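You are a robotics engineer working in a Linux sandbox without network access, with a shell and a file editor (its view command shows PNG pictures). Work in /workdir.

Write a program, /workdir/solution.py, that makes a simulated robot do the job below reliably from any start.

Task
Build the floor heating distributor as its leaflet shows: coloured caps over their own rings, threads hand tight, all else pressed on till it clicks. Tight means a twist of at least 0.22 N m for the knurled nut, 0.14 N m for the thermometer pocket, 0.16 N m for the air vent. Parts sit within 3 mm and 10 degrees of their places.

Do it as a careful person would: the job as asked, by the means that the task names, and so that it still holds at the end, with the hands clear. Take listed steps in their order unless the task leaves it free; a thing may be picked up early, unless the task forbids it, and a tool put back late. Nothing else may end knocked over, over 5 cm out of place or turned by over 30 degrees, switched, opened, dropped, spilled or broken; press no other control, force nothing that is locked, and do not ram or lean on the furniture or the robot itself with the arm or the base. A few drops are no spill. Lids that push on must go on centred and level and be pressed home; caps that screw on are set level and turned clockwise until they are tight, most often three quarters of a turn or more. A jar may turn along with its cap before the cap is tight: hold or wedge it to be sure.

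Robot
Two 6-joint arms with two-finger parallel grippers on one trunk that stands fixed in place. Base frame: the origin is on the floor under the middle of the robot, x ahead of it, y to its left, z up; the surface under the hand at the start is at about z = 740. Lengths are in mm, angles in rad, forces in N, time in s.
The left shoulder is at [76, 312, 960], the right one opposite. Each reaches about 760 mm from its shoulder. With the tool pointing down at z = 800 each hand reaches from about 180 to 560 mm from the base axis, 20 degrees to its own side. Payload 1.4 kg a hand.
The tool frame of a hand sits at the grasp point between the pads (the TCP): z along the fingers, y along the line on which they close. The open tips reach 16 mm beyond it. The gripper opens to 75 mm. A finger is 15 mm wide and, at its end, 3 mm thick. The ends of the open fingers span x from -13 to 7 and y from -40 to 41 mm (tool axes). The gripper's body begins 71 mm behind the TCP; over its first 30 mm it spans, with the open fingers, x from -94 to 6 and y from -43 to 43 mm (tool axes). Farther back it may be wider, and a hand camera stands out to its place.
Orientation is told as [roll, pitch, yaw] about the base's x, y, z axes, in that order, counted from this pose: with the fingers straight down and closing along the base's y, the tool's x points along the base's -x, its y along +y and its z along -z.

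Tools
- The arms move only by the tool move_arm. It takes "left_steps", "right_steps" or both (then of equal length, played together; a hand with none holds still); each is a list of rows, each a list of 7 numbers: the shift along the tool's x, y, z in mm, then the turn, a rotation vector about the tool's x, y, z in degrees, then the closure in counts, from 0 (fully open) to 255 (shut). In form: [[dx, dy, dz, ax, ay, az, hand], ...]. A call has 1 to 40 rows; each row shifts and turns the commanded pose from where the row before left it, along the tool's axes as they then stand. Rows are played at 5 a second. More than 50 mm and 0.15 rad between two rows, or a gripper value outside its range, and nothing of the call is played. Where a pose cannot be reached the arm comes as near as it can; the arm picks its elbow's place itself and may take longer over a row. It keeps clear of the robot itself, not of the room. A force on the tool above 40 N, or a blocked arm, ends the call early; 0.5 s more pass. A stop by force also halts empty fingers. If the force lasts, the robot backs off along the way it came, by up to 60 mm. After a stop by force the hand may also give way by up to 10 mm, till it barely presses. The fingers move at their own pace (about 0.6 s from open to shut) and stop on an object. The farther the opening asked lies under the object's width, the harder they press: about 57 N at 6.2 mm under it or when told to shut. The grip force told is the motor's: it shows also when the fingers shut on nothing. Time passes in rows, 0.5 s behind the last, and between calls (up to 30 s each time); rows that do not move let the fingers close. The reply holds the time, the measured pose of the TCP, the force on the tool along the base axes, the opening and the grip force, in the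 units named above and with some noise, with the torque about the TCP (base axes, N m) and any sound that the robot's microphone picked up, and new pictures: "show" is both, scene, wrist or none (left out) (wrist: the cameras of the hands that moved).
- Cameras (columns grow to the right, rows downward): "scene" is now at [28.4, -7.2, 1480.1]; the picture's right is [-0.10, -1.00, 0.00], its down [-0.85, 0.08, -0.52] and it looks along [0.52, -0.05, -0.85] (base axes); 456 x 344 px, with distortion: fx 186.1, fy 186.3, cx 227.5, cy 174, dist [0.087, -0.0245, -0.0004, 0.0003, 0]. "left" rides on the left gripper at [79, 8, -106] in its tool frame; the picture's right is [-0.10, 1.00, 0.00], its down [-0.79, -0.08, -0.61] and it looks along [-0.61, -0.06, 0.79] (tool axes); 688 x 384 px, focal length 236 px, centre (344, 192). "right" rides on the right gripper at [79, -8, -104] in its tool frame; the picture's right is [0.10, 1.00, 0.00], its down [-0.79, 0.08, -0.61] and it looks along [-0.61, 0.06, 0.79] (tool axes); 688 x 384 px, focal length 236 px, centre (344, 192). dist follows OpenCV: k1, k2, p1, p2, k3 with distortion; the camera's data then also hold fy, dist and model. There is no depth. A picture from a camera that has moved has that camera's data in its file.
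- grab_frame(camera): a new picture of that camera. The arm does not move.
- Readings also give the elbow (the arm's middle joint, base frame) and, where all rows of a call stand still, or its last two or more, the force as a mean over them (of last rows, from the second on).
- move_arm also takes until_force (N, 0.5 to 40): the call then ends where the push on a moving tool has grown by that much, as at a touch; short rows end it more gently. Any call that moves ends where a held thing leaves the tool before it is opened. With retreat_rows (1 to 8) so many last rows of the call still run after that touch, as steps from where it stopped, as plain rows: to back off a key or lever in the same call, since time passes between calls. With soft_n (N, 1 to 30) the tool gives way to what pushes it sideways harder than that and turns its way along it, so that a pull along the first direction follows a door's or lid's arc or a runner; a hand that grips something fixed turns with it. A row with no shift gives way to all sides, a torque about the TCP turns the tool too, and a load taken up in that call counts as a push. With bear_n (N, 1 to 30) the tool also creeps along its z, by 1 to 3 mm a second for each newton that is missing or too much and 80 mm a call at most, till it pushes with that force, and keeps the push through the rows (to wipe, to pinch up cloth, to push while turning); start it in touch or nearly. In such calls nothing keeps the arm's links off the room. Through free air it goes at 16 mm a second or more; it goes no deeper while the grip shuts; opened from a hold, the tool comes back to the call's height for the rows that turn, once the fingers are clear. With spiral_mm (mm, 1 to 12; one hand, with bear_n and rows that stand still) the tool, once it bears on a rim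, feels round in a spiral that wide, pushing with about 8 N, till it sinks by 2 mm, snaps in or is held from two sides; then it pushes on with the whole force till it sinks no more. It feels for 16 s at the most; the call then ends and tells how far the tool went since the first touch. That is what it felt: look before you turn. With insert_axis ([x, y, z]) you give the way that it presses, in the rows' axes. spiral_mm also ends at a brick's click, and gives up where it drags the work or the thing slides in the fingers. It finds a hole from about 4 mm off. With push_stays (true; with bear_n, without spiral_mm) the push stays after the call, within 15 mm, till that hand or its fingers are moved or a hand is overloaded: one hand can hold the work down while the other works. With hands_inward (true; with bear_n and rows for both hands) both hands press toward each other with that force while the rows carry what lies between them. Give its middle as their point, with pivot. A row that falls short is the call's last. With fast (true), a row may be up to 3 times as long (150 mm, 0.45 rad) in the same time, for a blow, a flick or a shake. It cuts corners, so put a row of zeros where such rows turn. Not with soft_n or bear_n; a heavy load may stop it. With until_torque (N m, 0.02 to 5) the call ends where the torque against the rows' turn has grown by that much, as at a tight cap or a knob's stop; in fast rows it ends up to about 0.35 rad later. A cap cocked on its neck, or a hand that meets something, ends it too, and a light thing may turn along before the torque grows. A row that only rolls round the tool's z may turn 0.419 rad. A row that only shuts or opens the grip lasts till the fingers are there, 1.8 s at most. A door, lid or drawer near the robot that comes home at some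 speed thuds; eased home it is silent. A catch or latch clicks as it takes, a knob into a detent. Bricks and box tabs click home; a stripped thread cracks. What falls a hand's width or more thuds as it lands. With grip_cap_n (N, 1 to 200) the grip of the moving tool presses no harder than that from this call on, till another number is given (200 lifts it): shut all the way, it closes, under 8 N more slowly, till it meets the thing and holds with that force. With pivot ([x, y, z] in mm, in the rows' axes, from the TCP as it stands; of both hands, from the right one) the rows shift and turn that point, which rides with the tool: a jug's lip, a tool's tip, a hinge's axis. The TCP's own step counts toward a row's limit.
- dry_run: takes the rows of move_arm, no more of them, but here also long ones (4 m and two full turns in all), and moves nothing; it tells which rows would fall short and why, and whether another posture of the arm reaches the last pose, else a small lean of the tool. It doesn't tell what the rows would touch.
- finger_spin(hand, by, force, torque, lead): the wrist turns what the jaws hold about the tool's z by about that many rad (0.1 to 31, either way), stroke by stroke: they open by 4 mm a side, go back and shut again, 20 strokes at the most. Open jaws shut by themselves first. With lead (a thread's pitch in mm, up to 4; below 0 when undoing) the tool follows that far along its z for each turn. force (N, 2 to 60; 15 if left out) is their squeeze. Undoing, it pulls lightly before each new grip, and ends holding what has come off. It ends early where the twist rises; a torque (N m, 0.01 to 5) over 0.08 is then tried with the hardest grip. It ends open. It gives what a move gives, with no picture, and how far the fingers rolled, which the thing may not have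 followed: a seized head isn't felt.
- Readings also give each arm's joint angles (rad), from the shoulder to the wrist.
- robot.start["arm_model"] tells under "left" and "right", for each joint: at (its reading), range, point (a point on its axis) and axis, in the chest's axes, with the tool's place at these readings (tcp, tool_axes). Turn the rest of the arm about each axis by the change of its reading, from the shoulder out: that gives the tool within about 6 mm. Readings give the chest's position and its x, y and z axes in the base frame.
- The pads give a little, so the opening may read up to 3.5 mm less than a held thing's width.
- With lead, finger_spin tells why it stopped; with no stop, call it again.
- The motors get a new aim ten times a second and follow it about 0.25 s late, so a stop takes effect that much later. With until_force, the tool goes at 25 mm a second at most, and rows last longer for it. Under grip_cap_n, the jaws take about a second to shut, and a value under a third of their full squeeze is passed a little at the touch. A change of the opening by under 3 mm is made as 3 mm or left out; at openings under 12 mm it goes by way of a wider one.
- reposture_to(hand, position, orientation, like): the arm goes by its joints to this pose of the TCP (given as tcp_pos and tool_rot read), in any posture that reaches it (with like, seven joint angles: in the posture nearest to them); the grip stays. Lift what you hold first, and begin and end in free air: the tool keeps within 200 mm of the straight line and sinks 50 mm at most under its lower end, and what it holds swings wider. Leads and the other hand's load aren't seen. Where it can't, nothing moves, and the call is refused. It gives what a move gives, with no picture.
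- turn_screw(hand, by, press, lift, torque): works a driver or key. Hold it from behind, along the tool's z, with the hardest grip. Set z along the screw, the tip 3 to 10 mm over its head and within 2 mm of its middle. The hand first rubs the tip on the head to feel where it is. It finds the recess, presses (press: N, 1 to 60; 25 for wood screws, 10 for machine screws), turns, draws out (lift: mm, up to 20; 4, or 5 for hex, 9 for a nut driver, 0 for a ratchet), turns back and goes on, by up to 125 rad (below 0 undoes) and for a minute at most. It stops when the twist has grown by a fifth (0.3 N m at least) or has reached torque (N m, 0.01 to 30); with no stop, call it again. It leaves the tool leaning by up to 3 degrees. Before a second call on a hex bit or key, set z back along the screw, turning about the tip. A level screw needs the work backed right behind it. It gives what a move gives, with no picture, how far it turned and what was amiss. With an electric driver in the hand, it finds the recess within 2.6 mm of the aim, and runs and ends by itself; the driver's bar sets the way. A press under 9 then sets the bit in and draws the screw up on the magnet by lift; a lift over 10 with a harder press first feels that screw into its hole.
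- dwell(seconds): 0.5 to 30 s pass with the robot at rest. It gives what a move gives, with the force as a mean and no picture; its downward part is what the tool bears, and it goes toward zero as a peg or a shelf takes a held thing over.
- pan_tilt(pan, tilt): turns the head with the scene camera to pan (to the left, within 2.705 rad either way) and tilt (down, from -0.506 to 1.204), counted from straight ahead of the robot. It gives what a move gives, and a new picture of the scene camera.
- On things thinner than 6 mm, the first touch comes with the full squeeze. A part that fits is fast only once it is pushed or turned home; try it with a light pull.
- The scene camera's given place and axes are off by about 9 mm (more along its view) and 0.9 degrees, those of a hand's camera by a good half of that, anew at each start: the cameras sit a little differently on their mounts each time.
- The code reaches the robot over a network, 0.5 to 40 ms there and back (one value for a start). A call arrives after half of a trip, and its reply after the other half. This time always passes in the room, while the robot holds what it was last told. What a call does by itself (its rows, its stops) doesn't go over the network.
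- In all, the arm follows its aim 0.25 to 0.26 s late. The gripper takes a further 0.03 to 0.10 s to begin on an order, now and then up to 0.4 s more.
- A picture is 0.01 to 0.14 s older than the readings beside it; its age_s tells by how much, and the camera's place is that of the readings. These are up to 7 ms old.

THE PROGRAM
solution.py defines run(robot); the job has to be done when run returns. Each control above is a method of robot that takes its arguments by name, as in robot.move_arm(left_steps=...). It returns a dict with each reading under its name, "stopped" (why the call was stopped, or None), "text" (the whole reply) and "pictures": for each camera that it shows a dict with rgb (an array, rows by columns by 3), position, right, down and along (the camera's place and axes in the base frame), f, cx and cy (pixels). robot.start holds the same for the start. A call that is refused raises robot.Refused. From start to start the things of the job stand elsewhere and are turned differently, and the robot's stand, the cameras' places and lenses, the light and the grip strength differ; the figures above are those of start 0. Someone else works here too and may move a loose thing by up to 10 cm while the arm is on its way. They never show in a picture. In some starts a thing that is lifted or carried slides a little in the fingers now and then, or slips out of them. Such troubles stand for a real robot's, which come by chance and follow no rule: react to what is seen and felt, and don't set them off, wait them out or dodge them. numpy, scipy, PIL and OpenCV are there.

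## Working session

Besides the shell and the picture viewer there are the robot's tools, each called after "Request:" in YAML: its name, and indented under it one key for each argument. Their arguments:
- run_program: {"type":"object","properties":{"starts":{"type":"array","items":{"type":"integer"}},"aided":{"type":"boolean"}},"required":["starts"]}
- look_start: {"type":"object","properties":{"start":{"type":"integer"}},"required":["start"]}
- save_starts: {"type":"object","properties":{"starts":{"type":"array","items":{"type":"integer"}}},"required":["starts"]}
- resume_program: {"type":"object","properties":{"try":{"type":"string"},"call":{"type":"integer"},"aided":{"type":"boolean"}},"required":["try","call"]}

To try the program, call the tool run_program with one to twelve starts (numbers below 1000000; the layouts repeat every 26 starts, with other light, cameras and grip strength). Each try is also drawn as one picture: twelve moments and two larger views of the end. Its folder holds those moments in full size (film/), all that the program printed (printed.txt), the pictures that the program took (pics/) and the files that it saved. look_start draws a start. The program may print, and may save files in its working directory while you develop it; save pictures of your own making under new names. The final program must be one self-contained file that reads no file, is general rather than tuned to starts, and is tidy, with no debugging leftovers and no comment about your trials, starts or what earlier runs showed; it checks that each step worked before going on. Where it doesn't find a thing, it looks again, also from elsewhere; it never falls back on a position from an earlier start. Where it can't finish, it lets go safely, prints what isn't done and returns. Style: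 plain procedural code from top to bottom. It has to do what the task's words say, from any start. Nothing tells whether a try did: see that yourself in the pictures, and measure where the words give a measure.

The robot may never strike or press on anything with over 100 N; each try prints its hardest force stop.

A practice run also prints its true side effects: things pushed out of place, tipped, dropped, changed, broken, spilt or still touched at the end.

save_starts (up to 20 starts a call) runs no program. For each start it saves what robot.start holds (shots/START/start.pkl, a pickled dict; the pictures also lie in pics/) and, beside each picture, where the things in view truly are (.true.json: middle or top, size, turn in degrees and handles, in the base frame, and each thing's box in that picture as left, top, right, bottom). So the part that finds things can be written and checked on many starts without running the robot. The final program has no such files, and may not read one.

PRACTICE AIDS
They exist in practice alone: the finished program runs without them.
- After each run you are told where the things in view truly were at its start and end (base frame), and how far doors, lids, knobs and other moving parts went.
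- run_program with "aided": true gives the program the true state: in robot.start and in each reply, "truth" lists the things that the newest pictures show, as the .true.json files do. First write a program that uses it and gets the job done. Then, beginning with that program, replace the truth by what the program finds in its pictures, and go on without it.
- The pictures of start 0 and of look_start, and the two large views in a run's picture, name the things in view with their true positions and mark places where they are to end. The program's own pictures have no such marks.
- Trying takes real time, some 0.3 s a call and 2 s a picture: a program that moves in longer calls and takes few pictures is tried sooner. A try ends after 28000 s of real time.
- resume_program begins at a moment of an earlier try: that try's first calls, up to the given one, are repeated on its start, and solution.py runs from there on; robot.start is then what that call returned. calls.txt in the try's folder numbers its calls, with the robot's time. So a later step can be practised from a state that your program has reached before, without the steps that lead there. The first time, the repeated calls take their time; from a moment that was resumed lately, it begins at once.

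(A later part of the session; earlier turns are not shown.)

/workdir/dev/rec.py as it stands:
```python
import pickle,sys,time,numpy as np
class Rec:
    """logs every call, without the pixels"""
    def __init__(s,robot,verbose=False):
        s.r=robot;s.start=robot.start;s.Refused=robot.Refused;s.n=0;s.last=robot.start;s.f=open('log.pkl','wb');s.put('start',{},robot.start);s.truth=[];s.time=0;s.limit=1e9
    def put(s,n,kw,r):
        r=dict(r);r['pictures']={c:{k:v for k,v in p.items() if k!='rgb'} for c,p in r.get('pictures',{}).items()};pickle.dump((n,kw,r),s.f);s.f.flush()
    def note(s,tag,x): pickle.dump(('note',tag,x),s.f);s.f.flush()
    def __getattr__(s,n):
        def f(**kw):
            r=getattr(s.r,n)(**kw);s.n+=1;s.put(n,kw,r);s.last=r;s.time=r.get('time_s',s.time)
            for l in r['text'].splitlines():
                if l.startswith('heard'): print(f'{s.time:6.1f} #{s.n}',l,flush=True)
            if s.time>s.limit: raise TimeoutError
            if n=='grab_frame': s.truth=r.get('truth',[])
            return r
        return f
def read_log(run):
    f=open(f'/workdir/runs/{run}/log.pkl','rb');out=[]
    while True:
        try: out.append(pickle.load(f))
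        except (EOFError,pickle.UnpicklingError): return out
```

View /workdir/v/a.png

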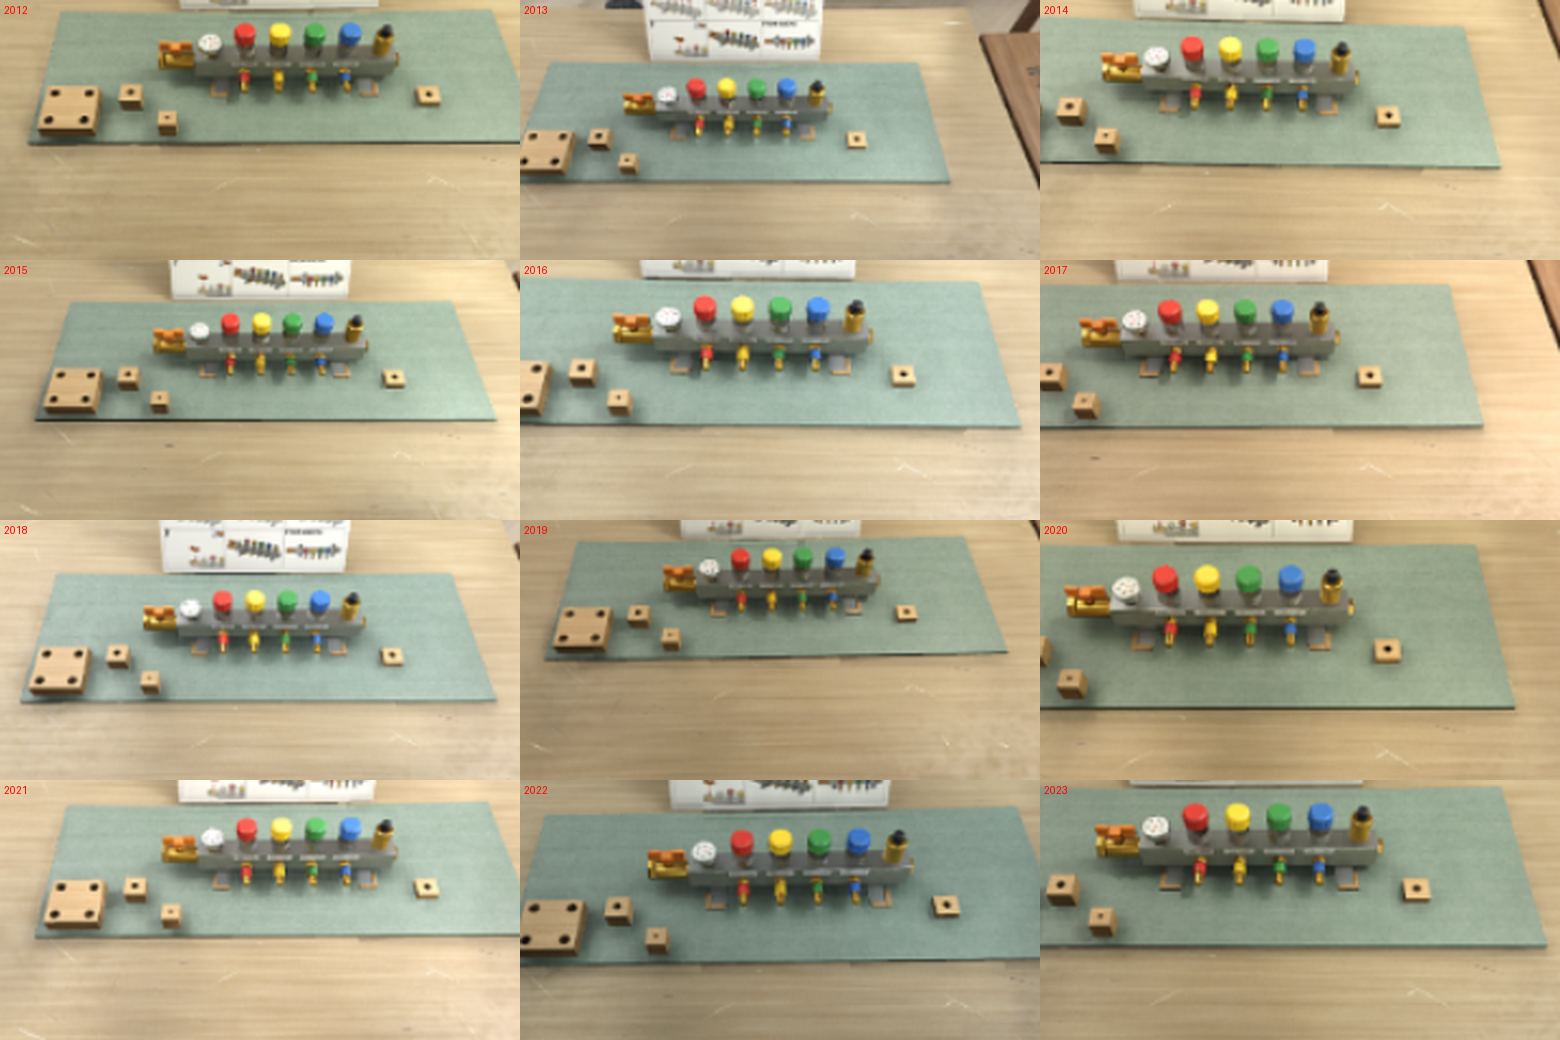

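```bash
cd /workdir/dev; python3 ends.py 033; cat > dz.py <<'E'
from lib import *
from collections import Counter
C=Counter()
for f in sorted(glob.glob('/workdir/runs/0[23]*/log.pkl')):
    run=f.split('/')[-2]
    try: L=read_log(run)
    except Exception as e: continue
    kind=None;clicked=False;before=set();after=set()
    for x in L:
        if x[0]=='note':
            if x[1]=='put_in': kind=x[2]['kind']
            continue
        r=x[2]
        if kind=='dial' and any(l.startswith('heard') and ('click' in l or 'snap' in l) for l in r.get('text','').splitlines()): clicked=True
        for t in r.get('truth') or []:
            if t['name']=='dial thermometer' and 805<t['centre'][2]<820 and kind in('dial','tip','handle'): (after if clicked else before).add(t['centre'][2])
    if after or before: print(run,'before',sorted(before),'after click',sorted(after))
E
OMP_NUM_THREADS=1 python3 dz.py | tail -50; awk '$2>1380 && $2<1702 {printf "%s:%s%s ", $1,$2,($4=="grab_frame"?"G":"")}' ../runs/033_start2020/calls.txt
```

```text
020_start26 before [816.0] after click [811.0]
020_start27 before [814.0, 818.0] after click [811.0]
020_start28 before [813.0] after click [811.0]
020_start29 before [819.0] after click [811.0, 812.0]
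020_start30 before [817.0] after click [811.0]
020_start31 before [] after click [811.0]
020_start32 before [818.0] after click [811.0]
020_start33 before [818.0] after click [811.0]
020_start34 before [] after click [812.0]
020_start35 before [814.0] after click [811.0]
020_start51 before [813.0] after click [811.0]
021_start36 before [819.0] after click [811.0]
021_start37 before [814.0] after click [811.0]
021_start38 before [817.0] after click [811.0]
021_start39 before [] after click [811.0]
021_start40 before [] after click [811.0]
021_start41 before [815.0] after click [811.0]
021_start42 before [] after click [811.0]
021_start44 before [818.0] after click [811.0]
021_start45 before [813.0] after click [811.0]
021_start46 before [817.0] after click [811.0]
021_start47 before [814.0] after click [811.0]
025_start43 before [] after click [811.0]
025_start48 before [] after click [811.0]
025_start49 before [] after click [811.0, 812.0]
025_start50 before [] after click [811.0]
025_start62 before [] after click [811.0]
025_start64 before [817.0] after click [811.0]
025_start65 before [815.0] after click [811.0]
025_start68 before [] after click [811.0]
025_start70 before [813.0, 818.0] after click [811.0]
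025_start72 before [815.0] after click [811.0]
025_start75 before [817.0] after click [811.0]
025_start77 before [813.0] after click [811.0]
030_start1014 before [] after click [811.0]
030_start1016 before [814.0] after click [811.0]
030_start1017 before [818.0] after click [811.0]
030_start1022 before [] after click [811.0]
030_start1025 before [816.0] after click [811.0]
030_start1026 before [816.0] after click [811.0]
030_start1027 before [819.0] after click [811.0]
030_start1028 before [818.0] after click [811.0]
030_start1029 before [814.0] after click [811.0]
030_start1030 before [815.0] after click [811.0]
030_start1031 before [813.0] after click [811.0]
030_start1032 before [809.0, 815.0] after click [811.0]
703:1382.2 704:1387.1 705:1390.9 706:1395.7 707:1399.1 708:1403.6 709:1407.0 710:1412.0 711:1415.3 712:1416.9 713:1418.0 714:1422.5 715:1424.2 716:1425.8 717:1427.3 718:1428.8 719:1430.4 720:1432.0 721:1433.6 722:1434.7 723:1435.8 724:1436.9 725:1438.1 726:1439.2 727:1440.3 728:1441.2 729:1442.3 730:1443.9 731:1443.9G 732:1450.3 733:1451.2 734:1455.6 735:1455.7G 736:1456.9 737:1458.2 738:1459.5 739:1460.5 740:1462.1 741:1463.7 742:1463.7G 743:1467.3 744:1467.3G 745:1468.5 746:1469.5 747:1470.5 748:1472.2 749:1473.4 750:1474.3 751:1474.4G 752:1475.6 753:1476.5 754:1477.4 755:1479.2 756:1480.5 757:1483.7 758:1485.4 759:1487.8 760:1488.7 761:1490.2 762:1496.1 763:1496.2G 764:1498.3 765:1498.4G 766:1499.9 767:1500.8 768:1502.0 769:1503.1 770:1504.7 771:1504.7G 772:1506.9 773:1506.9G 774:1507.9 775:1509.2 776:1510.4 777:1511.3 778:1513.0 779:1514.5 780:1514.5G 781:1520.2 782:1520.2G 783:1521.4 784:1522.3 785:1523.2 786:1525.0 787:1526.3 788:1527.7 789:1530.8 790:1532.1 791:1533.5 792:1534.8 793:1536.4 794:1537.7 795:1539.2 796:1540.4 797:1541.9 798:1542.0G 799:1547.2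 800:1552.6 801:1552.6G 802:1557.0 803:1557.0G 804:1560.8 805:1560.9G 806:1563.5 807:1563.5G 808:1567.4 809:1567.5G 810:1568.4 811:1569.8 812:1570.9 813:1571.8 814:1573.0 815:1574.5 816:1574.5G 817:1578.3 818:1578.3G 819:1579.5 820:1580.5 821:1581.4 822:1583.2 823:1584.5 824:1586.0 825:1587.6 826:1589.1 827:1590.7 828:1592.8 829:1594.0 830:1595.5 831:1595.5G 832:1600.7 833:1600.8G 834:1601.9 835:1603.2 836:1604.3 837:1605.3 838:1606.2 839:1607.4 840:1608.9 841:1608.9G 842:1616.9 843:1616.9G 844:1619.0 845:1619.0G 846:1620.6 847:1621.5 848:1622.7 849:1623.8 850:1625.3 851:1625.4G 852:1630.6 853:1637.9 854:1637.9G 855:1639.1 856:1640.5 857:1641.6 858:1642.5 859:1644.2 860:1645.8 861:1645.8G 862:1652.5 863:1652.5G 864:1653.9 865:1654.9 866:1655.8 867:1657.5 868:1658.9 869:1662.0 870:1663.4 871:1664.7 872:1665.7 873:1665.7G 874:1666.9 875:1667.9 876:1668.8 877:1670.3 878:1671.7 879:1674.8 880:1676.2 881:1677.5 882:1678.5 883:1678.5G 884:1679.7 885:1680.7 886:1681.6 887:1683.3 888:1684.7 889:1687.8 890:1689.2 891:1690.5 892:1691.9 893:1693.4 894:1695.0 895:1696.1 896:1697.6 897:1697.7G 
```

View /workdir/v/a.png

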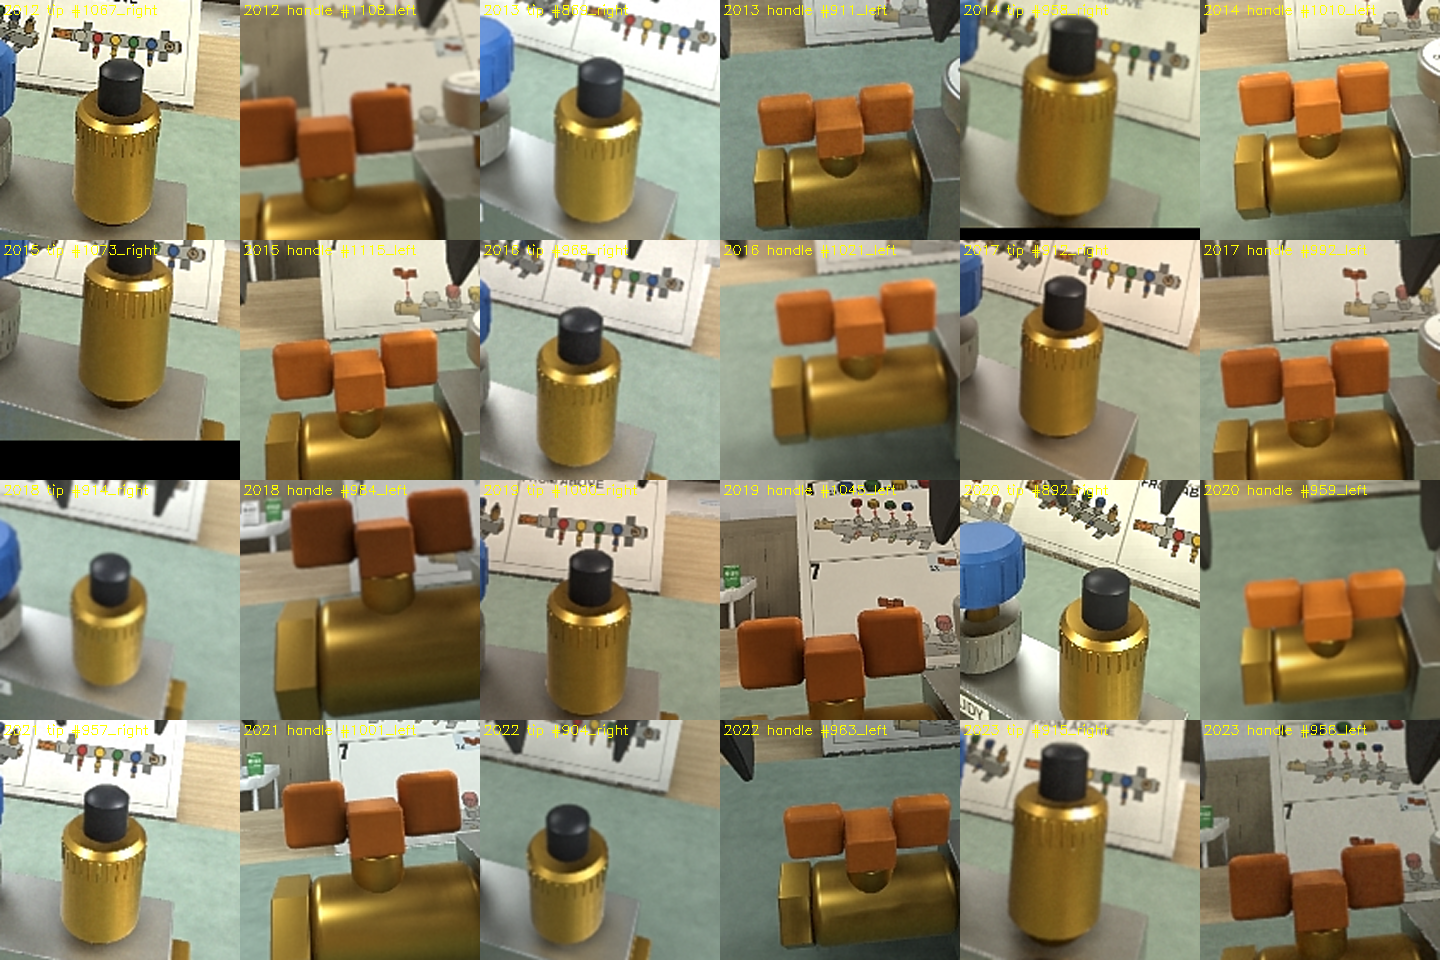

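```bash
cd /workdir; cmp solution.py runs/033_start2023/solution.py && cmp solution.py runs/031_start2000/solution.py && echo "same file as in both batches"; python3 /tmp/lint.py; grep -nE "\bopen\(|pickle|truth|#DBG|dbg\(|imwrite|np\.load|np\.save" solution.py; grep -n "^import\|^from" solution.py; grep -H "left the tool\|left the fingers" runs/03[13]_start*/printed.txt | cut -c1-80
```

```text
same file as in both batches
unused top []
dups ['GRIPS']
attrs never read []
[(7, 'from functools import partial'), (8, 'from itertools import product'), (9, 'from types import SimpleNamespace as Record'), (11, 'import cv2'), (12, 'import numpy as np'), (864, 'def in_the_open(piece, points):'), (877, "        if stuff == 'bore' and angle(high[0] - low[0], -centre) < 72 * DEG and in_the_open(piece, centre[None])[0]:"), (1531, '        brass += list(sample(piece.tint, project(piece, ring))[0, in_the_open(piece, ring - 7 * unit(ring))])')]
7:from functools import partial
8:from itertools import product
9:from types import SimpleNamespace as Record
11:import cv2
12:import numpy as np
runs/031_start2000/printed.txt:nut: stopped in row 6 (left hand): the held thing
runs/031_start2000/printed.txt:dial: stopped in row 9 (left hand): the held thin
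runs/031_start2006/printed.txt:insert: stopped in row 11 (left hand): the held t
runs/031_start2006/printed.txt:insert: stopped in row 9 (left hand): the held th
runs/031_start2009/printed.txt:nut: stopped in row 5 (right hand): the held thin
runs/033_start2014/printed.txt:pocket: stopped in row 5 (left hand): the held th
runs/033_start2017/printed.txt:nut: stopped in row 14 (right hand): the held thi
runs/033_start2022/printed.txt:pocket: stopped in row 7 (left hand): the held th
```

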